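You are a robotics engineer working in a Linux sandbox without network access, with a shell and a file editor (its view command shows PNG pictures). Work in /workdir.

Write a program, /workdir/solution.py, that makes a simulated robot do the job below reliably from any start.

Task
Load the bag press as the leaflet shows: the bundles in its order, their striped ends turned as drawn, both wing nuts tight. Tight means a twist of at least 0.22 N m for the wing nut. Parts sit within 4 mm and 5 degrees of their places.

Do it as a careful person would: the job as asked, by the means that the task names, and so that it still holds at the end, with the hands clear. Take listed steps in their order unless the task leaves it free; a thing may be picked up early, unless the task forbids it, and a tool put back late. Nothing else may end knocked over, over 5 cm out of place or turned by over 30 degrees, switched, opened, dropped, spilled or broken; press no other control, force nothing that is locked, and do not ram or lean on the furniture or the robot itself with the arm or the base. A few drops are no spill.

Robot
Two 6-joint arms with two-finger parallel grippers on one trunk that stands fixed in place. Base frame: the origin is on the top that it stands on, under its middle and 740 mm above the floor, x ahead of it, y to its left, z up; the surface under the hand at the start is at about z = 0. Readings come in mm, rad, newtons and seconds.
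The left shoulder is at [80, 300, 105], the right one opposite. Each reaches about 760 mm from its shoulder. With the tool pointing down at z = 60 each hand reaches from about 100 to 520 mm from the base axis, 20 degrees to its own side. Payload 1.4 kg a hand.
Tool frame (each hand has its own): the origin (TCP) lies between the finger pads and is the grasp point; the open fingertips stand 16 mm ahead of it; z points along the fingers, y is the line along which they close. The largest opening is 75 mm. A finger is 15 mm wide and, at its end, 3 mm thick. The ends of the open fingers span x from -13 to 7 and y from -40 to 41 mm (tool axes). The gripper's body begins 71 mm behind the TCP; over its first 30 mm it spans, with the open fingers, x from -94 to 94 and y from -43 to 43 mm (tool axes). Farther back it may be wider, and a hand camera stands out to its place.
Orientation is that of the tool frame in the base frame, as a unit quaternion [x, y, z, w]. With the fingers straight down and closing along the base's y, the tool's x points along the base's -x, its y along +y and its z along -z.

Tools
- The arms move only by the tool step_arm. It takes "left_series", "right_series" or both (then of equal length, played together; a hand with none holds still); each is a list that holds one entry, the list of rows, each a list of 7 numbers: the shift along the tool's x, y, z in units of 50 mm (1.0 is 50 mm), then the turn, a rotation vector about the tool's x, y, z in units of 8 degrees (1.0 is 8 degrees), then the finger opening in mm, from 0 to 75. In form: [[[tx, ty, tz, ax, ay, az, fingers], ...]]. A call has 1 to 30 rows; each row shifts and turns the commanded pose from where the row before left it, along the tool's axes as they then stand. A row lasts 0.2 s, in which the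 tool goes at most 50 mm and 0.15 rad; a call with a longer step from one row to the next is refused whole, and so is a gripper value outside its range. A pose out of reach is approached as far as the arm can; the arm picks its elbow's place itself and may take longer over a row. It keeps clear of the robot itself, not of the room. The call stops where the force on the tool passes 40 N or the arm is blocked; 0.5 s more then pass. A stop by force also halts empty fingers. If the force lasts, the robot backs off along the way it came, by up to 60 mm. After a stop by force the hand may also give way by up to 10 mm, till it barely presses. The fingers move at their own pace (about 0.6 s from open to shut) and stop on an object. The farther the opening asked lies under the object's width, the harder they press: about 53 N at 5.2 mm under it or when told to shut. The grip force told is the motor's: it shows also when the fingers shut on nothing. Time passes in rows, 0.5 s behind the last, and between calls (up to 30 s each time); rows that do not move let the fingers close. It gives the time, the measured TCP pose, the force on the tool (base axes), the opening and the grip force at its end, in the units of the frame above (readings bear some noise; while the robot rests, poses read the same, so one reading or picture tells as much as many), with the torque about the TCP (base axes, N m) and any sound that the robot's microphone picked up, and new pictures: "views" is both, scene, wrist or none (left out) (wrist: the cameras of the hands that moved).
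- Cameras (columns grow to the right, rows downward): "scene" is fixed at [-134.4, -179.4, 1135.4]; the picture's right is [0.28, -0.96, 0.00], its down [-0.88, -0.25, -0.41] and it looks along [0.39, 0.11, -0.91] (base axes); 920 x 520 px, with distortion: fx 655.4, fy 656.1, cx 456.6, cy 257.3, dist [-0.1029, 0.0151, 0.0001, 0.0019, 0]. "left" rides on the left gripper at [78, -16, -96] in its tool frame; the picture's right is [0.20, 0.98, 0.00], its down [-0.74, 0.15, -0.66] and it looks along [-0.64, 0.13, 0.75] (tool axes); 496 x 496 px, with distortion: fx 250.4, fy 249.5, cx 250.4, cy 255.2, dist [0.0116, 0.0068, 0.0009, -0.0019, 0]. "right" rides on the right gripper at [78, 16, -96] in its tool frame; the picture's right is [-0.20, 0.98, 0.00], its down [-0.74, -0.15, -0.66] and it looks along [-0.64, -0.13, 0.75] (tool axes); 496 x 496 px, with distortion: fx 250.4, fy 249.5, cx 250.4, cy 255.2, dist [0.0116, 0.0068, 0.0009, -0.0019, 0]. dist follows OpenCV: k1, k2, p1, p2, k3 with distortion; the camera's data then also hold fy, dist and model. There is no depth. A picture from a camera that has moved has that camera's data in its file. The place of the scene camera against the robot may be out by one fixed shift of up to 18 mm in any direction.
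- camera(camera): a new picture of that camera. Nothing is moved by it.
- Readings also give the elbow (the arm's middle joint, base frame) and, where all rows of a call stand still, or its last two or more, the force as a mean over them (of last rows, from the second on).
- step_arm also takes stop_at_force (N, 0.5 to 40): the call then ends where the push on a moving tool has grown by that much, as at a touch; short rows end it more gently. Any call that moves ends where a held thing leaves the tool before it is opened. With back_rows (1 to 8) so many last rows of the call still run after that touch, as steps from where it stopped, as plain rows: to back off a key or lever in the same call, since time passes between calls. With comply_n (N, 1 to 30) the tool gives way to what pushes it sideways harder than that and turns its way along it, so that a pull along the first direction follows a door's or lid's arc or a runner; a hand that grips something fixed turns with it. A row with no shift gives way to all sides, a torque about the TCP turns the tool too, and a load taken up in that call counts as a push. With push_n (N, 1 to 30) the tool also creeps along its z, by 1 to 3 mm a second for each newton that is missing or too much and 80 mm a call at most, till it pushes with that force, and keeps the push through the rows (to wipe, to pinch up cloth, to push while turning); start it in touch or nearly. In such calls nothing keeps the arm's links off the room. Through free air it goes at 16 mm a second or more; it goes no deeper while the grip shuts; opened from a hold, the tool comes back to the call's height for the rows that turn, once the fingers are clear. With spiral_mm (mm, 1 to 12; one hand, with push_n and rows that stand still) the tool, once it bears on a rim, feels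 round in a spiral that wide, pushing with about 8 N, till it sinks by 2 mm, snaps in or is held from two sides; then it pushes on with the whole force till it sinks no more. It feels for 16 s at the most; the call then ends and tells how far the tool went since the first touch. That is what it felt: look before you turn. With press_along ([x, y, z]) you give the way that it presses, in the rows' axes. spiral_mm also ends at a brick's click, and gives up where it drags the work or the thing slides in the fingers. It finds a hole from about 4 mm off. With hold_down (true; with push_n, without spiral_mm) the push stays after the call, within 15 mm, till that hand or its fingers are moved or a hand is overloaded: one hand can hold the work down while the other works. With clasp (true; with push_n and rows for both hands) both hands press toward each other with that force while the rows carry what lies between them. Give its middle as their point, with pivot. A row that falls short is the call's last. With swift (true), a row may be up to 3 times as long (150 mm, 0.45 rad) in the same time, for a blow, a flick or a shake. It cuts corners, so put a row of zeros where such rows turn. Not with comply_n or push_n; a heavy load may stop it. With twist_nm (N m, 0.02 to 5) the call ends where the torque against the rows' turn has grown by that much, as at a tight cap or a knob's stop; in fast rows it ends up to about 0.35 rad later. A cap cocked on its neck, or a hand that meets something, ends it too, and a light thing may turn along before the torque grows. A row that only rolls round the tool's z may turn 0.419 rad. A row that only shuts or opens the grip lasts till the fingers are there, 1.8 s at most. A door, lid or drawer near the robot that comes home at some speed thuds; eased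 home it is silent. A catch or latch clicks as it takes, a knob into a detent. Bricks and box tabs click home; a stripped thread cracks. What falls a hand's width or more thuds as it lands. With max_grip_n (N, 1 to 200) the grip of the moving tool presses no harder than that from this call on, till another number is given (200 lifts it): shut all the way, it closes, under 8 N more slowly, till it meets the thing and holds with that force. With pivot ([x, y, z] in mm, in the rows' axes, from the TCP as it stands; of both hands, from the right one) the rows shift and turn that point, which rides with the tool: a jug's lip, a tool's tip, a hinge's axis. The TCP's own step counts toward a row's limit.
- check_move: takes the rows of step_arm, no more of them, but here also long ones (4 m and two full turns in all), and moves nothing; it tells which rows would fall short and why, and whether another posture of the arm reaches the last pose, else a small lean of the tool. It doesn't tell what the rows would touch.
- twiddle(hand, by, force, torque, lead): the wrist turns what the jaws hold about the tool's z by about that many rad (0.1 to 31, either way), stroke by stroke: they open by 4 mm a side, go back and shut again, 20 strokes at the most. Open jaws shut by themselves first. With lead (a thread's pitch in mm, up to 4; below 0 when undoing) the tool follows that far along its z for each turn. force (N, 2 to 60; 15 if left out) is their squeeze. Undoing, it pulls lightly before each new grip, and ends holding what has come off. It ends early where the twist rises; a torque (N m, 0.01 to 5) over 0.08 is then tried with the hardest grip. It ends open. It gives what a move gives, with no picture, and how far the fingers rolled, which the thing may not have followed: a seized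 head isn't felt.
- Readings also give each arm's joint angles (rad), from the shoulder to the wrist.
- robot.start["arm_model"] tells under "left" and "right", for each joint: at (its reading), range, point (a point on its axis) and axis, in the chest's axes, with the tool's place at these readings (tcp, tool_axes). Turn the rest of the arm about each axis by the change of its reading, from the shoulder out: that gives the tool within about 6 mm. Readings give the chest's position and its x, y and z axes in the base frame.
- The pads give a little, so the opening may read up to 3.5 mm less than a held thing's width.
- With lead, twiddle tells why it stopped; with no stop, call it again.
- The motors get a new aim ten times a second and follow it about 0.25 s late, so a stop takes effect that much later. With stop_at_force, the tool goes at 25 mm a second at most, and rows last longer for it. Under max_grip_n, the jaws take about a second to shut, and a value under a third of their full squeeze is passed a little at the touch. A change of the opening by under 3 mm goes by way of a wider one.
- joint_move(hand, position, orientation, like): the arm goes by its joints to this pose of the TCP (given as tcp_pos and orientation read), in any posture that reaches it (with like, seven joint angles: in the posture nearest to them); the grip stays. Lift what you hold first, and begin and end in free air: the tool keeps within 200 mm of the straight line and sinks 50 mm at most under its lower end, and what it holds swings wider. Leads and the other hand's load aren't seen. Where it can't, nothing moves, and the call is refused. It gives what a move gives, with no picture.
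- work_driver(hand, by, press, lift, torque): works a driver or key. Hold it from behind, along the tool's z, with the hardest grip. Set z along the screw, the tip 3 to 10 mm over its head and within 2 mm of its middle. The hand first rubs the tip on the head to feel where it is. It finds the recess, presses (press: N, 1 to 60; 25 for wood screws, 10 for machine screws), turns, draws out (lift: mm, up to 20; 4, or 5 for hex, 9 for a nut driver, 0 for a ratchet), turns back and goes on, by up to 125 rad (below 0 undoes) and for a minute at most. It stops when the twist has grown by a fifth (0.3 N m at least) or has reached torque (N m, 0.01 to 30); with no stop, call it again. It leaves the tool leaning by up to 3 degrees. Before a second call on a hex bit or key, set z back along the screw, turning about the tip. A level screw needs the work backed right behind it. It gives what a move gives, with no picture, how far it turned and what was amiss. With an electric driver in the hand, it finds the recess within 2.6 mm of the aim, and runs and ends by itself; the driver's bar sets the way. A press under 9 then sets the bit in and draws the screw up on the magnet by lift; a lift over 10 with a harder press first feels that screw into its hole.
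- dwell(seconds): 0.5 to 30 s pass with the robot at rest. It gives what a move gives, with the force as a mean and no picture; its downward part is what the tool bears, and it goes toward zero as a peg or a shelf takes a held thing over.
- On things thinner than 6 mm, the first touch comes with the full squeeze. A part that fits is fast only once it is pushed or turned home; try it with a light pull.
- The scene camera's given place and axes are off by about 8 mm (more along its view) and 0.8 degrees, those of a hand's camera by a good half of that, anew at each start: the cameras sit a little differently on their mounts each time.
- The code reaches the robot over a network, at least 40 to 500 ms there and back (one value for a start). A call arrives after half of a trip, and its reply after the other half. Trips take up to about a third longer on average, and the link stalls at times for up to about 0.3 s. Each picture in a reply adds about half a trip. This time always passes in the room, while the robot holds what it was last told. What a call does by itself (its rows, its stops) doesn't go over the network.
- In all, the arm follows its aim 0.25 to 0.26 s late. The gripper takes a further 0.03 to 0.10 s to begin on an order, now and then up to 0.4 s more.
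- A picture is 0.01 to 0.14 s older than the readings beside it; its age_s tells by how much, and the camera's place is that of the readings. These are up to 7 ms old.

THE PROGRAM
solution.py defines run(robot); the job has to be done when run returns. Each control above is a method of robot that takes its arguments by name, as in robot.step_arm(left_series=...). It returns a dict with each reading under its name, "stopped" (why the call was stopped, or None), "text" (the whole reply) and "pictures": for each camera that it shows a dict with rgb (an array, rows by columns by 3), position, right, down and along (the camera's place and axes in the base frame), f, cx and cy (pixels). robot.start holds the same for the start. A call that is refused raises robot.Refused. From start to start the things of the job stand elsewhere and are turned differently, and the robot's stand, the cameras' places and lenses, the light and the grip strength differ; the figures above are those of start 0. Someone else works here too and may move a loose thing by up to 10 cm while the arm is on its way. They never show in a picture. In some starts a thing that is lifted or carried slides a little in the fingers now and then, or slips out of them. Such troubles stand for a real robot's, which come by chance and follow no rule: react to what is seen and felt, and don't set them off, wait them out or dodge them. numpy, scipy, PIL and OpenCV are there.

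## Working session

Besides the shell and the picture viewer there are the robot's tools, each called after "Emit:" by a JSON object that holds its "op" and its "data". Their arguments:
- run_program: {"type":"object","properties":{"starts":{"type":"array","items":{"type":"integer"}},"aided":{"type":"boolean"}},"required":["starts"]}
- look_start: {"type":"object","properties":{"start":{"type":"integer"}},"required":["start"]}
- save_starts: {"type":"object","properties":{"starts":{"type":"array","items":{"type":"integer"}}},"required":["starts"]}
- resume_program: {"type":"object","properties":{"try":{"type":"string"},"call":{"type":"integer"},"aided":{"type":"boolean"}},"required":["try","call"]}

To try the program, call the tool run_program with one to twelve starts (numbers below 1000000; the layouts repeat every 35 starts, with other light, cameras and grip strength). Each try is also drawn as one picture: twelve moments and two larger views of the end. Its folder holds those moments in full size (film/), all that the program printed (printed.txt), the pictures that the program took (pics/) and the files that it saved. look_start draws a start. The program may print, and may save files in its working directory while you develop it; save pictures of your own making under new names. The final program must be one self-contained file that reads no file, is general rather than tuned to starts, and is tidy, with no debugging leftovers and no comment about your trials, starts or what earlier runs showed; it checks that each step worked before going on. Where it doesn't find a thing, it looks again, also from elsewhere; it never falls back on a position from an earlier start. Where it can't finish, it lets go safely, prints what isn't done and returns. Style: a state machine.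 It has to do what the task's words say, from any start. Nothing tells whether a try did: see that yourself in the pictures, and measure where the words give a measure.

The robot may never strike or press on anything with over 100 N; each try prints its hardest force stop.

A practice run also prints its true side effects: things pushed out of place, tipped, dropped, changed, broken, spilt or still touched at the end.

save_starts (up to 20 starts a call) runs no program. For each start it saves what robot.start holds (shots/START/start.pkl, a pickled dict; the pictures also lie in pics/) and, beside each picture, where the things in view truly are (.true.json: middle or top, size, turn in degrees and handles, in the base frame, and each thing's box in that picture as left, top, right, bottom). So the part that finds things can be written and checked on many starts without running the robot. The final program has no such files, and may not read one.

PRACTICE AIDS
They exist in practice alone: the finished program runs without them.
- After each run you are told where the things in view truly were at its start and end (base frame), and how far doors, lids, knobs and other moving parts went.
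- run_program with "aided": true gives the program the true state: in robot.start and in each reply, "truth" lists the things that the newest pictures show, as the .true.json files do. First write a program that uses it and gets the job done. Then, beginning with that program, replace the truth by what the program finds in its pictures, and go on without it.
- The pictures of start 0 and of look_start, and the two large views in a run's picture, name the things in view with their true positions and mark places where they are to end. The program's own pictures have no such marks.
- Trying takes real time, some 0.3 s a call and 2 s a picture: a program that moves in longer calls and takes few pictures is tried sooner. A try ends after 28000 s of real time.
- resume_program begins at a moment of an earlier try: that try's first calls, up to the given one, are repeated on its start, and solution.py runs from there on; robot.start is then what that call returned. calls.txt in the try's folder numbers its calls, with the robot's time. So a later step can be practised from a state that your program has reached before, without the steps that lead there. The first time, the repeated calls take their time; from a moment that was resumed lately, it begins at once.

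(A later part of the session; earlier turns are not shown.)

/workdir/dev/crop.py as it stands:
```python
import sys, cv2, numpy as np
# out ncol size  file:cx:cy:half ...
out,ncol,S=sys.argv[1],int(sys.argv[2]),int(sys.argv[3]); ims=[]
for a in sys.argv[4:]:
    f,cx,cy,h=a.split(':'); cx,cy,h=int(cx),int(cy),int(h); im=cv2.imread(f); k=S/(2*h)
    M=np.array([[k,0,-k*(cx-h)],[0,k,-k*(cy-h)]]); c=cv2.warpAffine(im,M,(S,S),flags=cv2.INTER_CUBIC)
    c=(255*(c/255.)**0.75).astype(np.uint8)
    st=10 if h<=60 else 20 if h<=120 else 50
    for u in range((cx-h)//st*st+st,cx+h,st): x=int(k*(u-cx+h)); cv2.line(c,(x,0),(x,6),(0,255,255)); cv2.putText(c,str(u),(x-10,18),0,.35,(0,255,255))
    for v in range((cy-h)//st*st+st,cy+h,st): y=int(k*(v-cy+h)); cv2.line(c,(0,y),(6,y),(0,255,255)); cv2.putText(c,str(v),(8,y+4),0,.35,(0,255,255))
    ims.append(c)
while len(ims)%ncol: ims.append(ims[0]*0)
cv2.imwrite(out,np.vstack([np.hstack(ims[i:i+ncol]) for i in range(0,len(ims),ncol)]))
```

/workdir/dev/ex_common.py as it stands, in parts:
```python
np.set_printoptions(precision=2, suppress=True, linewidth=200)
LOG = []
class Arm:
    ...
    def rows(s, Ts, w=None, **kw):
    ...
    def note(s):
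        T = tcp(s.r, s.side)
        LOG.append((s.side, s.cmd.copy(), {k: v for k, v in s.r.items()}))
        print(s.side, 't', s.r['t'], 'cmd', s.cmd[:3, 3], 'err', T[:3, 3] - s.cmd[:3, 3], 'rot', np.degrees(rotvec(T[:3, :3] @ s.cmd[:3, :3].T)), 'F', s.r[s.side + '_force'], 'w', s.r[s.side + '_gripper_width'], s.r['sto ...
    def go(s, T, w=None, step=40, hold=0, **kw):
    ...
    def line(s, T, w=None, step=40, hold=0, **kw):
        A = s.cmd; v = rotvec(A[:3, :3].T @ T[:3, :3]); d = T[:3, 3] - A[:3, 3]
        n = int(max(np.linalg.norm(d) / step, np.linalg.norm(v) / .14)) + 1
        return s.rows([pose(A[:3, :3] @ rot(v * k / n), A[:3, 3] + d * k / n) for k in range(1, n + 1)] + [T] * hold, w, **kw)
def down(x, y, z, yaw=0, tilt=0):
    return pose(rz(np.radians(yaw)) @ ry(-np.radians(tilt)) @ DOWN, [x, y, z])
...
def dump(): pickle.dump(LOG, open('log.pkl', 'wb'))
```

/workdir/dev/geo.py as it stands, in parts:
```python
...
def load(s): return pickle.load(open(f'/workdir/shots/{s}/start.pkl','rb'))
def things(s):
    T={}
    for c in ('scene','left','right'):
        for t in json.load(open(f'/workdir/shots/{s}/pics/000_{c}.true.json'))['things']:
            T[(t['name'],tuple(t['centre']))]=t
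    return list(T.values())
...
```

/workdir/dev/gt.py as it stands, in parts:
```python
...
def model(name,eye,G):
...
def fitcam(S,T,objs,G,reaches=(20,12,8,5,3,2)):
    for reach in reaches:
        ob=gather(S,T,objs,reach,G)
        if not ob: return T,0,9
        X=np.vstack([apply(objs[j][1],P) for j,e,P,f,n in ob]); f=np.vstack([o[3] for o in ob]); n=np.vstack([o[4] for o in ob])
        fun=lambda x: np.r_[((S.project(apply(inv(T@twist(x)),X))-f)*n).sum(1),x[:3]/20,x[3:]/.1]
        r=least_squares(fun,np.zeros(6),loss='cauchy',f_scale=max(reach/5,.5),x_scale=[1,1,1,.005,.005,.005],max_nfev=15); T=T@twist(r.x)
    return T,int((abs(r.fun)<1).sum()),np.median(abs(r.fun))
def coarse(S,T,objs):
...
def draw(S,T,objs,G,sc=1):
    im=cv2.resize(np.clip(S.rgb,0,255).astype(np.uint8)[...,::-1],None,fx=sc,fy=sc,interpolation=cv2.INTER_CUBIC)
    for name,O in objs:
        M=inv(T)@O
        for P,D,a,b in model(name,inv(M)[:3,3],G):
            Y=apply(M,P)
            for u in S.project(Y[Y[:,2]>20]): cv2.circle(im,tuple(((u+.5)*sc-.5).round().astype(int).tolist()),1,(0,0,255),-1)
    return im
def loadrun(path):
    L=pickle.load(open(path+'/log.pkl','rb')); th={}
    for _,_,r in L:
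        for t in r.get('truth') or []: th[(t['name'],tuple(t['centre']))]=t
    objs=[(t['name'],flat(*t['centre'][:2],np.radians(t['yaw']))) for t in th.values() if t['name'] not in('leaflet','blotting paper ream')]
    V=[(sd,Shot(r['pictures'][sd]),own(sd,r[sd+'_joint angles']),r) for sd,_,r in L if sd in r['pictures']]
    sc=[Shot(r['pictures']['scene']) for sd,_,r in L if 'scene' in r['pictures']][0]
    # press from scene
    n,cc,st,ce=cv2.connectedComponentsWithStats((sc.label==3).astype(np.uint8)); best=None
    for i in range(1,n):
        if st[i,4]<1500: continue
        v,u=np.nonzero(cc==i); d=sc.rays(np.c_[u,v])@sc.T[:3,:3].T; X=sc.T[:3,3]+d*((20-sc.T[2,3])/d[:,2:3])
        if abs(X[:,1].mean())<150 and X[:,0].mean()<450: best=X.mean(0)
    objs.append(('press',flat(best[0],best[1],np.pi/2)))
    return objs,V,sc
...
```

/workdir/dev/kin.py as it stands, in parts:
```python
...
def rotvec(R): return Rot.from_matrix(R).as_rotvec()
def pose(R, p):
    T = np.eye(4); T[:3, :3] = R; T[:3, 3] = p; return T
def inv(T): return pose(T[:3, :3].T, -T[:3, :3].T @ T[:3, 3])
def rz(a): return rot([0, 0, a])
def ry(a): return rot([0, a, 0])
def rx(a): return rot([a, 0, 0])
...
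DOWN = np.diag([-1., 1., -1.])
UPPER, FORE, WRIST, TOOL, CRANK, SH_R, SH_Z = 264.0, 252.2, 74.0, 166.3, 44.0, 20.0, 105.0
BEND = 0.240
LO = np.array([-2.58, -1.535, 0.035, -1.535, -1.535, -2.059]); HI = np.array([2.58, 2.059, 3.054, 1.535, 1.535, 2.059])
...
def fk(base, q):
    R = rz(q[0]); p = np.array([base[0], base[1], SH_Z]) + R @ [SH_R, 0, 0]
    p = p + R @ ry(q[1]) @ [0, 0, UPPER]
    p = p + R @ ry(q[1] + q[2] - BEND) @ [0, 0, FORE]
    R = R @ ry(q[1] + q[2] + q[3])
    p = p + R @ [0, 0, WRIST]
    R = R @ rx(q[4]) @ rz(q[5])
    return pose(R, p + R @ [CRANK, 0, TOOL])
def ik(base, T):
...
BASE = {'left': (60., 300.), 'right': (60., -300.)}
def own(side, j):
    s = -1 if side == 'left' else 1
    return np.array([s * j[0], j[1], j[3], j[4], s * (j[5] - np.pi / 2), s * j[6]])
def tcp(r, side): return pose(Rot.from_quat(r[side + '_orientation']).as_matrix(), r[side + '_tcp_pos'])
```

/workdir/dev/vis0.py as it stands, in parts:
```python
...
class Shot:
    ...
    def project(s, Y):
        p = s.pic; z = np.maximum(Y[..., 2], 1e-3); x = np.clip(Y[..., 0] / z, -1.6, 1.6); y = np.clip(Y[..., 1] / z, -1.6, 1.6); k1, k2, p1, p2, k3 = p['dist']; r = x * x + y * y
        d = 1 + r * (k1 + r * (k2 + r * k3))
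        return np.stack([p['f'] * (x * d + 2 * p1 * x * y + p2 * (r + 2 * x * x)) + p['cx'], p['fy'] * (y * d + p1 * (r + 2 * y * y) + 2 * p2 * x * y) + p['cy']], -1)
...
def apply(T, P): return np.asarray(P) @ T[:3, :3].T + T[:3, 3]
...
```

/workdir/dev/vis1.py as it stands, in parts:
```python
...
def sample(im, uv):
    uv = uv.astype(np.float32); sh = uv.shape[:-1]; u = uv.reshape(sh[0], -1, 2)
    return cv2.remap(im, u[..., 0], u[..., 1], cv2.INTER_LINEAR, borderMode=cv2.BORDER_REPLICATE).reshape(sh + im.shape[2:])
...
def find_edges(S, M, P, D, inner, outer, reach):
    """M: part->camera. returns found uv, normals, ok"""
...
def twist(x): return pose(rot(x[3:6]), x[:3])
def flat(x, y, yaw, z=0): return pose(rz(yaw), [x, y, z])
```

View /workdir/tmp/a.png

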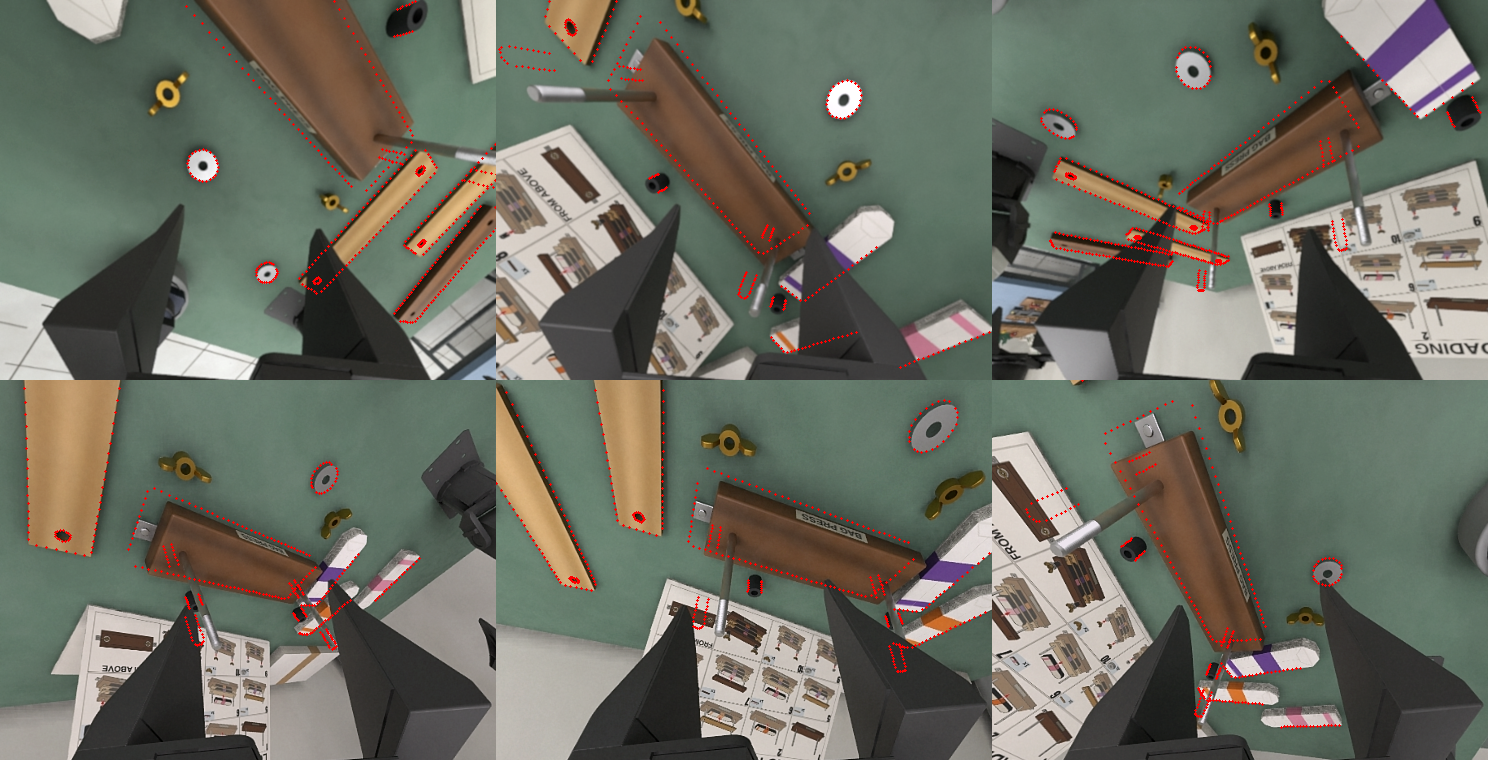

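```bash
cd /workdir; cat > dev/ba.py <<'E'
from gt import *
import scipy.sparse as sp
from scipy.sparse.linalg import spsolve
def ba(objs,V,Ts,G,reach,keys,fixcam=False):
    no,nv=len(objs),len(V); N=3*no+6*nv+len(keys); blocks=[]
    for i,(sd,S,q,r) in enumerate(V):
        for j,(name,O) in enumerate(objs):
            M=inv(Ts[i])@O
            if M[2,3]<-50 or np.linalg.norm(M[:3,3])>650: continue
            eye=inv(M)[:3,3]; m0=model(name,eye,G); mk=[model(name,eye,{**G,k:G[k]+.001}) for k in keys]
            for e,(P,D,a,b) in enumerate(m0):
                if len(P)==0: continue
                f,n,ok=find_edges(S,M,P,D,a,b,reach if name=='press' else min(reach,2.5))
                if not ok.any(): continue
                dP=[(m[e][0]-P)[ok]/.001 if m[e][0].shape==P.shape else P[ok]*0 for m in mk]
                P,f,n=P[ok],f[ok],n[ok]; res=lambda M,P:((S.project(apply(M,P))-f)*n).sum(1); r0=res(M,P); J=np.zeros((len(P),N))
                for k in range(6):
                    x=np.zeros(6); x[k]=1e-3 if k<3 else 1e-6; J[:,3*no+6*i+k]=(res(inv(twist(x))@M,P)-r0)/x[k]
                for k,kk in enumerate((0,1,5)):
                    x=np.zeros(6); x[kk]=1e-3 if k<2 else 1e-6; J[:,3*j+k]=(res(M@twist(x),P)-r0)/x[kk]
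                for k in range(len(keys)): J[:,3*no+6*nv+k]=(res(M,P+np.clip(dP[k],-2,2)*1e-3)-r0)/1e-3
                blocks.append((sp.csr_matrix(J),r0))
    J=sp.vstack([b[0] for b in blocks]).tocsr(); r0=np.concatenate([b[1] for b in blocks]); x=np.zeros(N)
    pr=np.r_[np.concatenate([[1/.3,1/.3,1/.005] if n!='press' else [.01,.01,1] for n,O in objs]),np.tile([.02]*3+[5]*3,nv)*(1e4 if fixcam else 1),[.01]*len(keys)]**2
    for it in range(8):
        r=r0+J@x; w=1/(1+(r/max(reach/5,.4))**2)/.3**2/4
        x=spsolve((J.T@sp.diags(w)@J+sp.diags(pr)).tocsc(),-J.T@(w*r0))
    objs=[(n,O@flat(*x[3*j:3*j+3])) for j,(n,O) in enumerate(objs)]
    Ts=[T@twist(x[3*no+6*i:3*no+6*i+6]) for i,T in enumerate(Ts)]
    G={**G,**{k:G[k]+x[3*no+6*nv+i] for i,k in enumerate(keys)}}
    return objs,Ts,G,np.median(abs(r0+J@x))
if __name__=='__main__':
  for path in sys.argv[1:]:
    objs,V,sc=loadrun(path); Ts=[]
    for sd,S,q,r in V: Ts.append(fitcam(S,coarse(S,S.read,objs),objs[:-1],G)[0])
    g=dict(G)
    for reach,keys,fx in ((25,[],1),(15,['L','W'],1),(10,['L','W','H','S'],1),(10,['L','W','H','S','Z'],1),(5,list(G),0),(3,list(G),0),(2,list(G),0),(2,list(G),0)):
        objs,Ts,g,m=ba(objs,V,Ts,g,reach,keys,fx)
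    print(path,round(m,3),{k:round(float(v),2) for k,v in g.items()},objs[-1][1][:2,3],np.degrees(rotvec(objs[-1][1][:3,:3]))[2])
    pickle.dump((objs,Ts,g),open(path+'/gt.pkl','wb'))
    cv2.imwrite('/workdir/tmp/a.png',np.vstack([np.hstack([draw(V[j][1],Ts[j],objs,g)[:330] for j in js]) for js in ((2,5,9),(25,30,35))]))
E
time python3 dev/ba.py runs/005_start0 runs/005_start1 runs/005_start3 runs/005_start12
```

```text
runs/005_start0 0.128 {'L': 290.15, 'W': 89.08, 'H': 28.25, 'S': 115.53, 'Z': 176.32, 'r': 4.78, 'hb': 6.0, 'hs': 115.25} [330.34  -0.  ] 89.94255189937358
runs/005_start1 0.148 {'L': 290.86, 'W': 89.32, 'H': 27.9, 'S': 115.53, 'Z': 176.82, 'r': 4.15, 'hb': 5.81, 'hs': 115.32} [330.59  50.26] 89.98025292696913
runs/005_start3 0.138 {'L': 290.42, 'W': 89.12, 'H': 28.07, 'S': 115.52, 'Z': 176.02, 'r': 4.97, 'hb': 5.7, 'hs': 115.16} [330.53  50.46] 89.99603064504137
runs/005_start12 0.151 {'L': 289.89, 'W': 89.0, 'H': 28.09, 'S': 115.52, 'Z': 176.31, 'r': 4.49, 'hb': 5.61, 'hs': 115.13} [330.6   -0.13] 90.04679897685966
real	1m8.966s
user	1m8.228s
sys	0m0.889s
```

View /workdir/tmp/a.png

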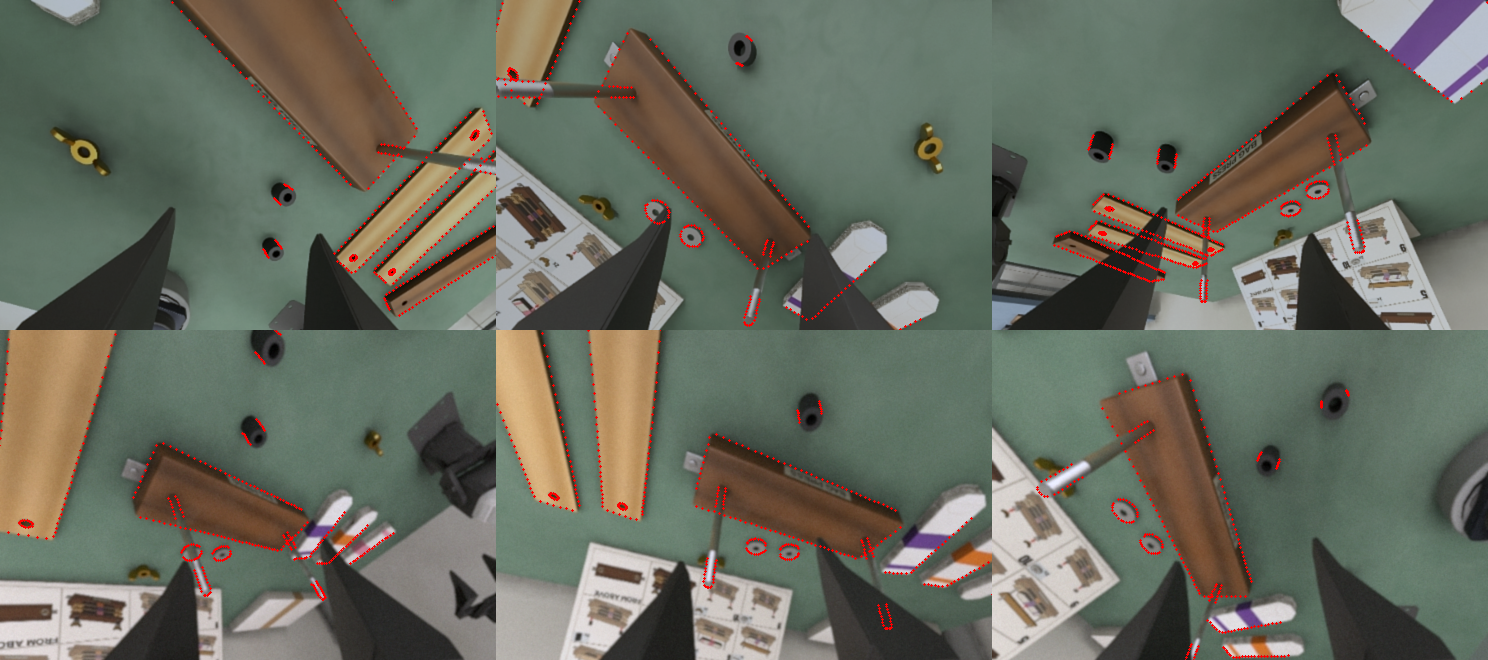

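```bash
cd /workdir; cat > dev/errm.py <<'E'
from gt import *
def nominal(sd,V): 
    Ms=[inv(fk(BASE[sd],q))@S.read for s,S,q,r in V if s==sd]
    return pose(Rot.from_matrix([M[:3,:3] for M in Ms]).mean().as_matrix(),np.mean([M[:3,3] for M in Ms],0))
def grav(q):
    a=q[1]; b=q[1]+q[2]-BEND; c=q[1]+q[2]+q[3]
    t5=np.cos(c)*np.sin(q[4])*-1; t4=np.sin(c)*np.cos(q[4])
    return np.array([0,(3*np.sin(a)+2.3*np.sin(b)+.9*t4)/5,(2.3*np.sin(b)+.9*t4)/3,t4,t5,0])
for path in sys.argv[1:]:
    _,V,sc=loadrun(path); objs,Ts,g=pickle.load(open(path+'/gt.pkl','rb'))
    for sd in BASE:
        C=nominal(sd,V); D=[(ik(BASE[sd],S.read@inv(C)),T) for (s,S,q,r),T in zip(V,Ts) if s==sd]
        if path==sys.argv[1]: print(sd,C[:3,3],rotvec(C[:3,:3]).round(4).tolist(), np.std([ik(BASE[sd],S.read@inv(C))-q for s,S,q,r in V if s==sd],0)*1000)
        dirs=[np.zeros(6)]+[np.sign(b[0]-a[0]) for a,b in zip(D,D[1:])]
        for nm,use in (('off',[0]),('off+mount',[0,1]),('+grav',[0,1,2]),('+lash',[0,1,2,3]),('+base',[0,1,2,3,4])):
            def f(x,full=False):
                p=np.zeros((5,6)); p[use]=x.reshape(-1,6); o=[]
                for (q,T),dr in zip(D,dirs):
                    P=twist(p[4])@fk(BASE[sd],q+p[0]+p[2]*grav(q)+p[3]*dr)@twist(p[1])@C; o.append(np.r_[T[:3,3]-P[:3,3],np.degrees(rotvec(T[:3,:3]@P[:3,:3].T))*5])
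                return (np.array(o),p) if full else np.r_[np.ravel(o),p[0]/.1,p[1,:3]/10,p[1,3:]/.05,p[2]/.1,p[3]/.1,p[4,:3]/5,p[4,3:]/.02]
            r=least_squares(f,np.zeros(6*len(use)),x_scale='jac',loss='soft_l1'); o,p=f(r.x,True); s=np.median(abs(o),0)*1.48
            if nm!='off':print(path[-7:],sd,nm,'mm',s[:3],'deg',s[3:]/5)
            if nm=='+lash': print('    off',np.degrees(p[0]),'mount',p[1,:3],np.degrees(p[1,3:]),'\n    grav',np.degrees(p[2]),'lash',np.degrees(p[3]))
E
python3 dev/errm.py runs/005_start0 runs/005_start1 runs/005_start3 runs/005_start12
```

```text
left [ 78.22 -16.34 -96.48] [-0.5991, -0.4886, 1.3024] [0.75 0.63 1.43 0.97 0.74 0.83]
_start0 left off+mount mm [0.82 1.4  1.14] deg [0.25 0.12 0.17]
_start0 left +grav mm [0.86 1.38 1.01] deg [0.2  0.1  0.18]
_start0 left +lash mm [0.87 1.26 1.  ] deg [0.22 0.09 0.1 ]
    off [ 1.08  0.71 -1.84  1.36  0.09  0.41] mount [ 1.99 -0.99 -9.22] [-0.16 -0.14  0.16] 
    grav [-0.   -0.09  2.72 -0.53  0.48  0.  ] lash [-0.06  0.01 -0.06 -0.05 -0.08 -0.07]
_start0 left +base mm [0.51 0.27 0.33] deg [0.03 0.05 0.1 ]
right [ 79.38  16.13 -95.62] [-0.5146, -0.6307, 1.6906] [4.39 1.81 1.84 1.68 1.17 4.29]
_start0 right off+mount mm [0.91 1.66 3.18] deg [0.36 0.27 0.13]
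_start0 right +grav mm [0.94 1.6  2.61] deg [0.38 0.22 0.12]
_start0 right +lash mm [1.   1.44 2.67] deg [0.34 0.24 0.14]
    off [-0.98  2.85 -5.28  5.29  1.1  -0.6 ] mount [-1.35 -4.82  4.27] [0.55 0.14 0.12] 
    grav [-0.   -0.73  1.93 -1.17 -0.17  0.  ] lash [-0.08 -0.03  0.02 -0.14  0.03 -0.03]
_start0 right +base mm [0.42 0.17 0.36] deg [0.05 0.1  0.12]
_start1 left off+mount mm [1.07 0.79 0.85] deg [0.24 0.19 0.15]
_start1 left +grav mm [0.97 1.07 0.74] deg [0.18 0.1  0.14]
_start1 left +lash mm [1.01 0.96 0.62] deg [0.23 0.08 0.12]
    off [-0.43 -1.35  1.15 -1.09 -0.45 -0.29] mount [-0.39  0.77 -5.81] [-0.23 -0.17 -0.12] 
    grav [-0.    1.83  0.4   0.22 -0.28  0.  ] lash [ 0.01 -0.02  0.04 -0.03  0.01 -0.11]
_start1 left +base mm [0.49 0.41 0.31] deg [0.06 0.06 0.1 ]
_start1 right off+mount mm [2.15 3.28 1.78] deg [0.78 0.43 0.24]
_start1 right +grav mm [1.83 2.45 0.73] deg [0.51 0.42 0.24]
_start1 right +lash mm [1.64 2.71 0.78] deg [0.49 0.33 0.21]
    off [ 2.49 -2.94  1.12 -3.65  2.93  1.79] mount [  5.32   5.02 -13.09] [-0.06 -0.15  0.14] 
    grav [-0.    4.93  1.06  3.97  0.46 -0.  ] lash [-0.   -0.26 -0.09  0.15  0.02 -0.05]
_start1 right +base mm [0.42 0.47 0.37] deg [0.07 0.07 0.11]
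_start3 left off+mount mm [1.53 1.73 1.43] deg [0.42 0.25 0.21]
_start3 left +grav mm [1.   1.62 0.89] deg [0.33 0.16 0.19]
_start3 left +lash mm [0.94 1.5  1.15] deg [0.35 0.19 0.09]
    off [-0.78 -1.55  0.48 -1.48 -0.45 -0.34] mount [-2.1  -1.61 -0.96] [0.03 0.04 0.02] 
    grav [-0.    2.76  1.54  0.14  0.12 -0.  ] lash [ 0.05 -0.07  0.02 -0.06  0.03 -0.15]
_start3 left +base mm [0.35 0.35 0.21] deg [0.05 0.07 0.05]
_start3 right off+mount mm [0.57 0.75 1.22] deg [0.44 0.15 0.12]
_start3 right +grav mm [0.58 0.67 0.95] deg [0.4  0.18 0.12]
_start3 right +lash mm [0.6  0.5  1.28] deg [0.39 0.15 0.1 ]
    off [-0.39  1.07 -3.68  1.57  0.12 -2.8 ] mount [ 8.61  1.   -1.66] [-0.1   0.26 -0.72] 
    grav [0.   0.28 3.16 0.05 0.11 0.  ] lash [-0.08 -0.03  0.01 -0.08 -0.04 -0.07]
_start3 right +base mm [0.44 0.27 0.43] deg [0.07 0.06 0.11]
start12 left off+mount mm [1.23 2.6  1.92] deg [0.28 0.18 0.15]
start12 left +grav mm [0.98 2.74 1.63] deg [0.23 0.1  0.16]
start12 left +lash mm [1.03 2.95 1.86] deg [0.19 0.11 0.07]
    off [ 1.63  2.56 -4.29  3.57 -0.37  1.68] mount [-0.5   2.04  4.9 ] [-0.48  0.04  0.28] 
    grav [-0.   -1.57  3.85 -1.27  0.99 -0.  ] lash [-0.05 -0.01 -0.11 -0.04 -0.07 -0.06]
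start12 left +base mm [0.39 0.35 0.45] deg [0.07 0.07 0.08]
start12 right off+mount mm [1.42 2.33 1.73] deg [0.31 0.26 0.19]
start12 right +grav mm [0.98 2.55 1.23] deg [0.22 0.29 0.17]
start12 right +lash mm [1.43 2.98 1.26] deg [0.26 0.31 0.18]
    off [-1.59  1.65 -2.82  4.19 -0.47 -3.99] mount [ 3.06 -1.23 -2.67] [ 0.27 -0.   -0.77] 
    grav [ 0.   -0.96  1.25 -3.12 -0.4   0.  ] lash [-0.01  0.16  0.17 -0.14  0.02 -0.01]
start12 right +base mm [0.74 0.69 0.32] deg [0.09 0.14 0.2 ]
```

```bash
cd /workdir; cat > dev/errm2.py <<'E'
from gt import *
from errm import nominal, grav
def fk2(base,q,link):
    R = rz(q[0]); p = np.array([base[0], base[1], SH_Z]) + R @ [SH_R, 0, 0]
    R=R@rx(link[2])
    p = p + R @ ry(q[1]) @ [0, 0, UPPER+link[0]]
    p = p + R @ ry(q[1] + q[2] - BEND) @ [0, 0, FORE+link[1]]
    R = R @ ry(q[1] + q[2] + q[3])@rz(link[3])
    p = p + R @ [0, link[5], WRIST]
    R = R @ rx(q[4]) @ry(link[4])@ rz(q[5])
    return pose(R, p + R @ [CRANK, 0, TOOL])
for path in ['runs/005_start0','runs/005_start1','runs/005_start3','runs/005_start12']:
    _,V,sc=loadrun(path); objs,Ts,g=pickle.load(open(path+'/gt.pkl','rb'))
    for sd in BASE:
        C=nominal(sd,V); D=[(q,T) for (s,S,q,r),T in zip(V,Ts) if s==sd]; B=flat(*BASE[sd],0)
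        dirs=[np.zeros(6)]+[np.sign(b[0]-a[0]) for a,b in zip(D,D[1:])]
        for nm,use in (('nograv',[0,1,4]),('base',[0,1,2,4]),('+lash',[0,1,2,3,4]),('+link',[0,1,2,3,4,5])):
            def f(x,full=False):
                p=np.zeros((6,6)); p[use]=x.reshape(-1,6); o=[]
                for (q,T),dr in zip(D,dirs):
                    P=B@twist(p[4])@fk2((0,0),q+p[0]+p[2]*grav(q)+p[3]*dr,p[5])@twist(p[1])@C; o.append(np.r_[T[:3,3]-P[:3,3],np.degrees(rotvec(T[:3,:3]@P[:3,:3].T))*5])
                return (np.array(o),p) if full else np.r_[np.ravel(o)*2,p[0]/.05,p[1,:3]/4,p[1,3:]/.01,p[2]/.05,p[3]/.01,p[4,:3]/3,p[4,3:]/[.02,.02,1e-4],p[5]/[2,2,.01,.01,.01,2]]
            r=least_squares(f,np.zeros(6*len(use)),x_scale='jac',loss='soft_l1'); o,p=f(r.x,True); s=np.median(abs(o),0)*1.48
            print(path[-7:],sd,nm,round(r.cost),end=' | ')
            if nm=='+link': print('\n    off',np.degrees(p[0]),'mount',p[1,:3],np.degrees(p[1,3:]),'base',p[4,:3],np.degrees(p[4,3:5]),'\n    grav',np.degrees(p[2]),'lash',np.degrees(p[3]),'link',p[5]*[1,1,57,57,57,1])
E
sed -i 's/^for path in sys.argv\[1:\]:/for path in sys.argv[1:] if __name__=="__main__" else []:/' dev/errm.py; python3 dev/errm2.py
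```

```text
_start0 left nograv 49 | _start0 left base 46 | _start0 left +lash 34 | _start0 left +link 33 | 
    off [ 0.22  0.4   0.36  1.65  0.64 -0.61] mount [ 1.86 -0.17 -9.36] [-0.3  -0.17 -0.02] base [ 8.93  3.   -1.29] [ 0.17 -0.98] 
    grav [ 0.    0.51  0.23  0.19 -0.42  0.  ] lash [-0.08  0.03  0.04 -0.04 -0.05 -0.07] link [-0.1   0.8  -0.18  0.19 -0.12 -0.65]
_start0 right nograv 60 | _start0 right base 50 | _start0 right +lash 44 | _start0 right +link 41 | 
    off [ 0.25  0.03 -0.7   3.76  0.9   0.68] mount [-3.45 -4.44 -6.37] [ 0.58 -0.01  0.07] base [15.08  0.62 -3.36] [-0.35 -0.71] 
    grav [ 0.    0.35  1.24  0.61 -0.47  0.  ] lash [-0.07  0.01  0.01  0.02 -0.05 -0.04] link [ 0.49  1.25  0.15  0.1  -0.08 -0.44]
_start1 left nograv 61 | _start1 left base 50 | _start1 left +lash 41 | _start1 left +link 40 | 
    off [ 0.06  0.1  -1.1  -0.2  -0.11 -0.08] mount [ 0.2   1.15 -0.51] [-0.28 -0.18 -0.02] base [-0.55  1.94 -0.47] [-0.13 -0.69] 
    grav [ 0.    0.68  1.38  0.48 -0.9   0.  ] lash [-0.06  0.02  0.04  0.01 -0.03 -0.08] link [ 0.64  0.92 -0.26  0.1   0.01 -1.72]
_start1 right nograv 73 | _start1 right base 56 | _start1 right +lash 51 | _start1 right +link 48 | 
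    off [ 0.54  0.18 -0.14 -1.54  1.57  0.41] mount [ 5.6   4.32 -6.88] [-0.13 -0.23 -0.03] base [-5.39  0.85 -0.32] [ 0.19 -1.24] 
    grav [-0.    1.26  0.58  0.3  -0.57  0.  ] lash [-0.05 -0.02  0.01  0.01 -0.05 -0.04] link [ 0.44  1.61 -0.26  0.02 -0.1  -1.3 ]
_start3 left nograv 47 | _start3 left base 43 | _start3 left +lash 30 | _start3 left +link 29 | 
    off [ 0.4   0.89 -1.11 -0.37  0.68  0.24] mount [-1.51 -1.38  3.8 ] [-0.05  0.    0.03] base [-0.68  1.77 -0.75] [-0.08 -1.11] 
    grav [ 0.    0.34  1.24  0.4  -0.67 -0.  ] lash [-0.02  0.01 -0.01 -0.01 -0.03 -0.13] link [-0.23  0.35  0.06  0.29 -0.03 -0.49]
_start3 right nograv 61 | _start3 right base 50 | _start3 right +lash 39 | _start3 right +link 37 | 
    off [-0.26  0.55  0.52  1.53 -0.29 -3.3 ] mount [ 8.56  1.27 -5.01] [-0.15  0.15 -0.11] base [ 8.39  2.55 -1.86] [-0.05 -1.07] 
    grav [ 0.    0.21 -0.32  0.39 -0.66 -0.  ] lash [-0.07  0.02 -0.02 -0.02 -0.08 -0.07] link [ 0.35  1.01  0.14  0.18 -0.11 -0.06]
start12 left nograv 66 | start12 left base 63 | start12 left +lash 50 | start12 left +link 47 | 
    off [-0.12  0.66  0.36  3.62 -0.36  0.12] mount [-1.25  2.67  0.71] [-0.54 -0.04 -0.03] base [17.03  0.77 -5.18] [ 0.16 -1.21] 
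    grav [-0.    0.18 -0.04 -0.07 -0.5   0.  ] lash [-0.04 -0.02  0.01 -0.02 -0.02 -0.11] link [ 0.87  1.02 -0.53  0.05 -0.01 -1.84]
start12 right nograv 345 | start12 right base 337 | start12 right +lash 333 | start12 right +link 332 | 
    off [-0.06  0.42 -1.6   3.57 -0.14 -3.22] mount [ 2.46 -0.78 -8.84] [ 0.3   0.03 -0.07] base [12.44  0.64 -5.16] [ 0.23 -0.52] 
    grav [ 0.    0.5   0.99 -0.31 -0.58 -0.  ] lash [-0.01  0.07  0.08 -0.02 -0.07  0.02] link [ 0.14 -1.02  0.03  0.02 -0.06  0.8 ]
```

```bash
cd /workdir; cat > dev/ex3.py <<'E'
def run(robot):
    L, R = Arm(robot, 'left'), Arm(robot, 'right')
    L.line(down(330, 300, 160, 0, 5)); R.line(down(380, -300, 230, 0, 25))
    L.go(down(200, 130, 150, 0, 0))
    R.go(down(215, -80, 290, 90, 50), hold=1, views='both')
    for yaw, w in ((0, 20), (-90, 75), (-90, 21), (-90,0), (-150, 75), (60,75)):
        L.go(down(200, 130, 150, yaw, 0), w=w, hold=4); R.rows([R.cmd], views='wrist')
    L.go(down(200, 130, 150, 0, 0), w=75)
    R.go(down(205, 10, 230, 90, 40), hold=1, views='wrist')
    for yaw, w in ((0, 20), (-90, 75), (-90, 21)):
        L.go(down(200, 130, 150, yaw, 0), w=w, hold=4); R.rows([R.cmd], views='wrist')
    dump()
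E
sed -i "s/^        print(s.side, 't'/        print(file=OUT, end=' '); (lambda *a: print(*a, file=OUT, flush=True))(s.side, 't'/; s/^LOG = \[\]/LOG = []; OUT = open('out.txt', 'w')/" dev/ex_common.py; cat dev/kin.py dev/ex_common.py dev/ex3.py > solution.py
```

```text
(no output)
```

Emit:
{"op": "run_program", "data": {"starts": [1]}}

```text
start 1: the program ran to its end; ended at 43 s after 25 calls; force stops 0; side effects: none; picture: runs/006_start1/film.png
truly, at the start (base frame, mm): orange bundle middle [256.0, 361.0, 10.0], turned -2.0 degrees; press board middle [370.0, -182.0, 5.0], turned -3.0 degrees; purple bundle middle [282.0, 274.0, 10.0], turned -9.0 degrees; press board middle [355.0, -262.0, 5.0], turned 0.0 degrees; pink bundle middle [265.0, 510.0, 10.0], turned 6.0 degrees; top beam middle [352.0, -446.0, 9.0], turned 64.0 degrees; spacer sleeve middle [443.0, -10.0, 15.0], turned 102.0 degrees; spacer sleeve middle [416.0, 119.0, 15.0], turned 103.0 degrees; thick washer middle [242.0, 172.0, 4.0], turned -7.0 degrees; thick washer middle [133.0, 41.0, 4.0], turned -72.0 degrees; wing nut middle [172.0, 151.0, 13.0], turned -136.0 degrees; wing nut middle [196.0, -75.0, 13.0], turned -19.0 degrees; leaflet middle [615.0, 88.0, 133.0], turned -95.0 degrees; blotting paper ream middle [650.0, 490.0, 15.0], turned -88.0 degrees
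truly, at the end (base frame, mm): orange bundle middle [256.0, 361.0, 10.0], turned -2.0 degrees; press board middle [370.0, -182.0, 5.0], turned -3.0 degrees; purple bundle middle [282.0, 274.0, 10.0], turned -9.0 degrees; press board middle [355.0, -262.0, 5.0], turned 0.0 degrees; pink bundle middle [265.0, 510.0, 10.0], turned 6.0 degrees; top beam middle [352.0, -446.0, 9.0], turned 64.0 degrees; spacer sleeve middle [416.0, 119.0, 15.0], turned 103.0 degrees; thick washer middle [242.0, 172.0, 4.0], turned -7.0 degrees; thick washer middle [133.0, 41.0, 4.0], turned -72.0 degrees; wing nut middle [172.0, 151.0, 13.0], turned -136.0 degrees; wing nut middle [196.0, -75.0, 13.0], turned -19.0 degrees; leaflet middle [615.0, 88.0, 133.0], turned -95.0 degrees
```

```bash
cd /workdir; cat > dev/hand.py <<'E'
from gt import *
from errm import nominal, grav
path='runs/005_start1'
_,V,sc=loadrun(path); objs,Ts,g=pickle.load(open(path+'/gt.pkl','rb')); PM={}
def tool(sd,q,p): return flat(*BASE[sd],0)@twist(p[3])@fk((0,0),q+p[0]+p[2]*grav(q))
for sd in BASE:
    C=nominal(sd,V); D=[(q,T) for (s,S,q,r),T in zip(V,Ts) if s==sd]
    def f(x):
        p=x.reshape(4,6); o=[]
        for q,T in D:
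            P=tool(sd,q,p)@twist(p[1])@C; o.append(np.r_[T[:3,3]-P[:3,3],np.degrees(rotvec(T[:3,:3]@P[:3,:3].T))*5])
        return np.r_[np.ravel(o)*2,p[0]/.05,p[1,:3]/4,p[1,3:]/.01,p[2]/.05,p[3,:3]/15,p[3,3:]/[.02,.02,1e-4]]
    p=least_squares(f,np.zeros(24),x_scale='jac',loss='soft_l1').x.reshape(4,6); PM[sd]=(p,C); print(sd,p[1,:3])
L=[r for sd,_,r in pickle.load(open('runs/006_start1/log.pkl','rb')) if 'right' in r['pictures']]
ims=[]
for k,ax in ((0,0),(2,1),(3,1),(7,0),(9,1),(10,1)):
    r=L[k]; S=Shot(r['pictures']['right']); p,C=PM['right']; T=tool('right',own('right',r['right_joint angles']),p)@twist(p[1])@C
    H=tool('left',own('left',r['left_joint angles']),PM['left'][0])
    u,v=np.meshgrid(np.arange(-130,130,.5),np.arange(-230,30,.5)); X=np.zeros(u.shape+(3,)); X[...,ax]=u; X[...,2]=v
    if ax==1: X[...,0]=0
    M=inv(T)@H; print(k,'eye in tool',inv(M)[:3,3],r['left_gripper_width'])
    im=sample(S.rgb,S.project(apply(M,X))); im=(255*(np.clip(im,0,255)/255)**.55).astype(np.uint8)[...,::-1].copy()
    for a in range(-120,121,20): 
        cv2.putText(im,str(a),(int((a+130)*2)-10,515),0,.35,(0,0,255))
        for b in range(-220,21,20): cv2.circle(im,((a+130)*2,(b+230)*2),1,(0,0,255),-1); cv2.putText(im,str(b),(0,(b+230)*2+3),0,.35,(0,0,255))
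    ims.append(im)
cv2.imwrite('tmp/a.png',np.vstack([np.hstack(ims[:3]),np.hstack(ims[3:])]))
E
python3 dev/hand.py
```

```text
left [ 0.15  1.07 -1.13]
right [ 5.56  4.31 -6.93]
0 eye in tool [   5.12 -342.51 -140.16] 75.0
2 eye in tool [-342.37   -9.98 -141.97] 75.0
3 eye in tool [-342.38   -9.68 -141.97] 21.3
7 eye in tool [  23.19 -245.75 -104.52] 75.0
9 eye in tool [ -50.28 -243.31 -105.1 ] 74.9
10 eye in tool [ -50.7  -243.39 -104.35] 20.5
```

View /workdir/tmp/a.png

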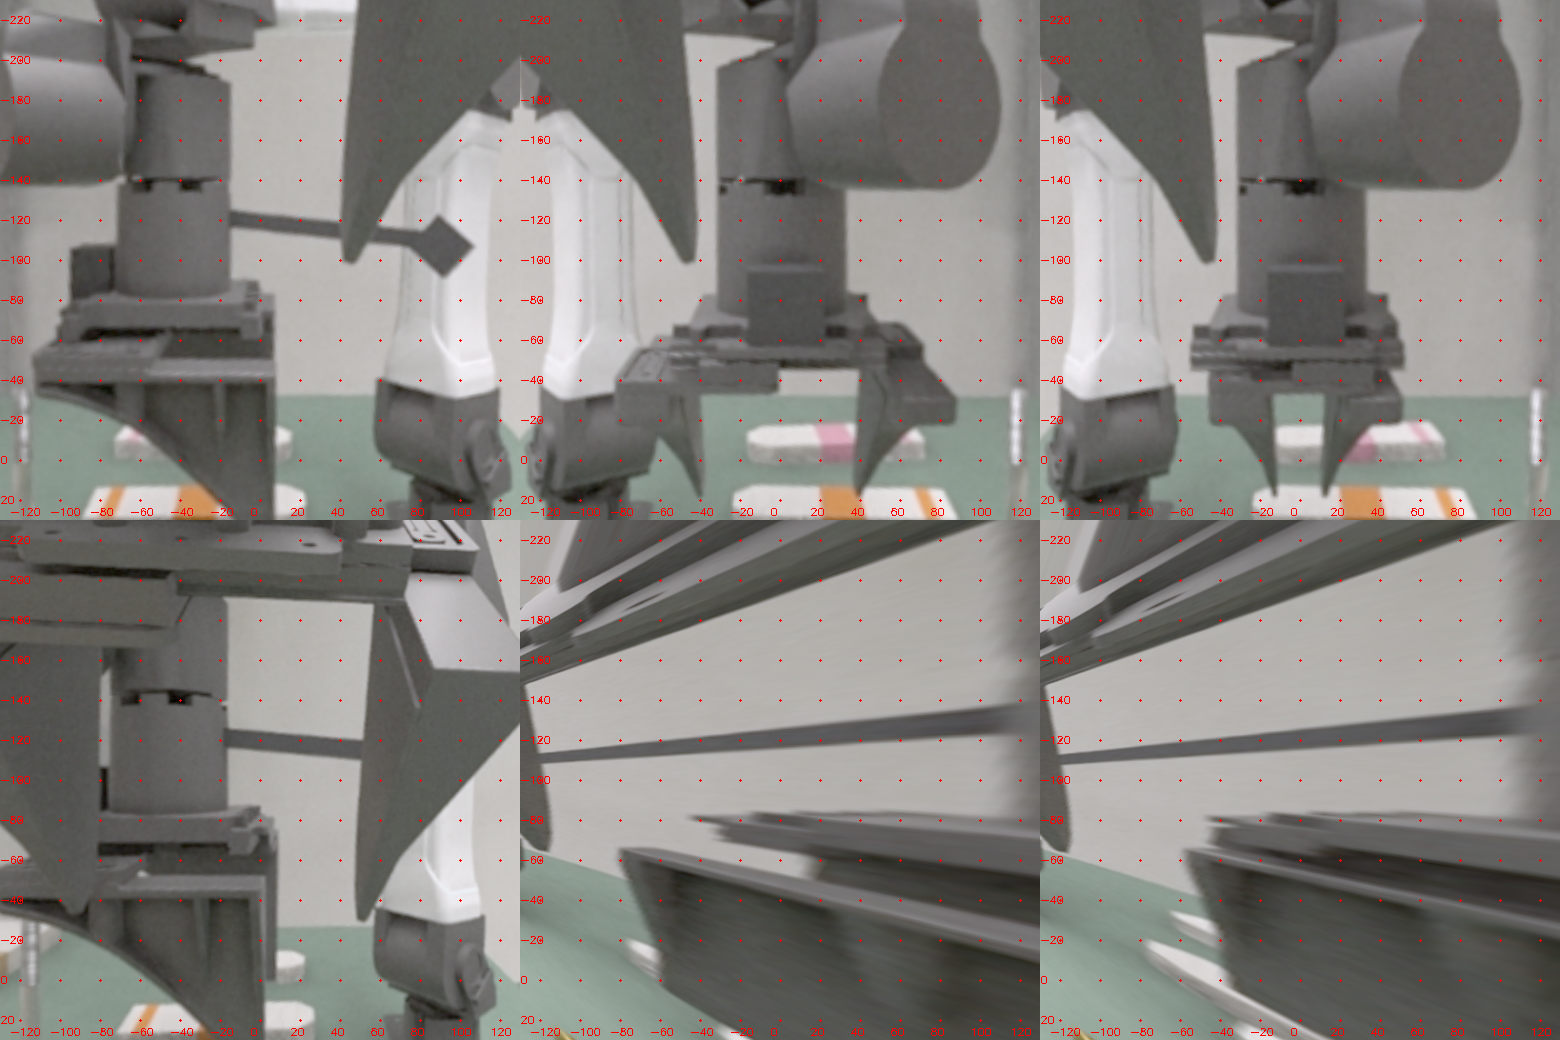

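```bash
cd /workdir
cat > tmp/t.py <<'E'
import sys; sys.path.insert(0,'dev')
from kin import *; from geo import things
def down(p,yaw,t): return pose(rz(yaw)@ry(-np.radians(t))@DOWN,p)
def ok(sd,T,m=.08):
    q=ik(BASE[sd],T); return q is not None and (q>LO+m).all() and (q<HI-m).all() and q[2]-BEND>.3
seen={}
for s in range(35):
    r=[t for t in things(s) if 'ream' in t['name']]
    if r: seen.setdefault((r[0]['centre'][0]-320,r[0]['centre'][1]-440),[]).append(s)
for (x,y),ss in sorted(seen.items()):
    o=[]
    for sd in BASE:
        for yaw in (np.pi/2,-np.pi/2):
            ts=[t for t in range(-20,50,2) if all(ok(sd,down([x,y+np.sign(yaw)*(10+max(t,0)*1.0),z],yaw,t)) for z in (65,130,200))]
            if ts: o.append(f'{sd[0]}{int(np.sign(yaw)):+d}:{ts[0]}..{ts[-1]}')
    o.append('| rods')
    for sd in BASE:
        for k in (115,-115):
            p=np.array([x,y+k]); a=np.arctan2(*(p-BASE[sd])[::-1]); ts=[t for t in range(-20,60,2) if all(ok(sd,down([*p,z],a,t)) for z in (180,215))]
            if ts:o.append(f'{sd[0]}{k:+d}:{ts[0]}')
    print((x,y),ss,*o)
E
python3 tmp/t.py
```

```text
(230.0, 0.0) [4] l-1:16..48 r+1:16..48 | rods l+115:14 l-115:26 r+115:26 r-115:14
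(280.0, -50.0) [5, 24] l-1:24..48 r+1:18..48 | rods l+115:16 l-115:36 r+115:24 r-115:14
(280.0, 0.0) [19] l-1:20..48 r+1:20..48 | rods l+115:14 l-115:28 r+115:28 r-115:14
(280.0, 50.0) [10] l-1:18..48 r+1:24..48 | rods l+115:14 l-115:24 r+115:36 r-115:16
(280.0, 100.0) [29] l-1:16..48 r+1:32..48 | rods l+115:16 l-115:20 r+115:46 r-115:18
(330.0, -300.0) [18] | rods l+115:44 r+115:14 r-115:14
(330.0, -200.0) [13, 33] r+1:26..48 | rods l+115:28 r+115:16 r-115:14
(330.0, -100.0) [9, 17, 27] l-1:40..48 r+1:20..48 r-1:-20..-16 | rods l+115:20 l-115:50 r+115:22 r-115:14
(330.0, 0.0) [0, 2, 7, 12, 14, 15, 21, 22, 26, 30, 31, 32, 34] l-1:26..48 r+1:26..48 | rods l+115:16 l-115:34 r+115:34 r-115:16
(330.0, 50.0) [1, 3, 16] l-1:22..48 r+1:30..48 | rods l+115:16 l-115:26 r+115:42 r-115:18
(330.0, 100.0) [8, 11, 20, 25] l+1:-20..-16 l-1:20..48 r+1:40..48 | rods l+115:14 l-115:22 r+115:50 r-115:20
(330.0, 150.0) [28] l-1:22..48 | rods l+115:14 l-115:18 r+115:58 r-115:24
(330.0, 200.0) [23] l-1:26..48 | rods l+115:14 l-115:16 r-115:28
```

```bash
cd /workdir; cat > tmp/t.py <<'E'
import sys; sys.path.insert(0,'dev')
from gt import *
from errm import nominal, grav
for path in ['runs/005_start0','runs/005_start1','runs/005_start3']:
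    _,V,sc=loadrun(path); objs,Ts,g=pickle.load(open(path+'/gt.pkl','rb'))
    for sd in BASE:
        C=nominal(sd,V); W=[(S,q,r,T) for (s,S,q,r),T in zip(V,Ts) if s==sd]
        d=np.array([tcp(r,sd)[:3,3]-fk(BASE[sd],q)[:3,3] for S,q,r,T in W]); e=np.array([(inv(tcp(r,sd))@S.read)[:3,3] for S,q,r,T in W])
        dq=np.array([ik(BASE[sd],tcp(r,sd))-q for S,q,r,T in W])*1e3
        print(sd,'tcp-fk',d.mean(0),d.std(0),'cam in tcp',e.mean(0),e.std(0),'dq',dq.std(0))
        if path[-1]=='0' and sd=='right': print(e[:8].T)
        for nm,D in (('joints',[(q,T) for S,q,r,T in W]),('tcp',[(ik(BASE[sd],tcp(r,sd)),T) for S,q,r,T in W]),('cam',[(ik(BASE[sd],S.read@inv(C)),T) for S,q,r,T in W])):
            def f(x):
                p=x.reshape(4,6); o=[]
                for q,T in D:
                    P=flat(*BASE[sd],0)@twist(p[3])@fk((0,0),q+p[0]+p[2]*grav(q))@twist(p[1])@C; o.append(np.r_[T[:3,3]-P[:3,3],np.degrees(rotvec(T[:3,:3]@P[:3,:3].T))*5])
                return np.r_[np.ravel(o)*2,p[0]/.05,p[1,:3]/4,p[1,3:]/.01,p[2]/.05,p[3,:3]/15,p[3,3:]/[.02,.02,1e-4]]
            print('   ',nm,round(least_squares(f,np.zeros(24),x_scale='jac',loss='soft_l1').cost),end='')
        print()
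E
python3 tmp/t.py
```

```text
left tcp-fk [ 0.01 -0.04  0.11] [0.16 0.12 0.27] cam in tcp [ 78.28 -16.36 -96.39] [0.33 0.19 0.18] dq [0.77 1.06 1.18 1.11 0.89 0.87]
    joints 43    tcp 45    cam 42
right tcp-fk [-0.02 -0.02  0.08] [0.21 0.17 0.24] cam in tcp [ 79.33  16.06 -95.57] [0.91 1.06 0.26] dq [1.11 0.99 1.1  1.34 1.33 1.  ]
[[ 77.73  79.83  80.26  79.71  78.82  78.69  77.38  79.42]
 [ 15.11  16.58  16.69  15.17  17.6   14.62  14.94  17.25]
 [-95.31 -95.34 -96.11 -95.92 -95.41 -95.44 -95.91 -95.92]]
    joints 46    tcp 47    cam 46
left tcp-fk [-0.   -0.    0.05] [0.19 0.21 0.27] cam in tcp [ 78.12 -16.32 -96.26] [0.25 0.28 0.17] dq [0.87 1.07 1.26 1.14 1.23 1.3 ]
    joints 50    tcp 48    cam 45
right tcp-fk [-0.01  0.02  0.08] [0.19 0.21 0.26] cam in tcp [ 78.69  15.73 -95.6 ] [0.88 0.5  0.2 ] dq [1.21 1.26 1.04 1.21 1.29 1.39]
    joints 54    tcp 55    cam 52
left tcp-fk [-0.06  0.03  0.06] [0.2  0.2  0.28] cam in tcp [ 78.29 -16.03 -96.33] [0.3  0.17 0.19] dq [0.82 0.93 1.01 1.21 1.13 1.28]
    joints 42    tcp 47    cam 36
right tcp-fk [-0.05  0.02  0.13] [0.2  0.19 0.21] cam in tcp [ 77.98  16.42 -95.38] [0.62 0.49 0.23] dq [1.13 1.01 1.25 1.1  1.33 1.42]
    joints 48    tcp 41    cam 43
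```

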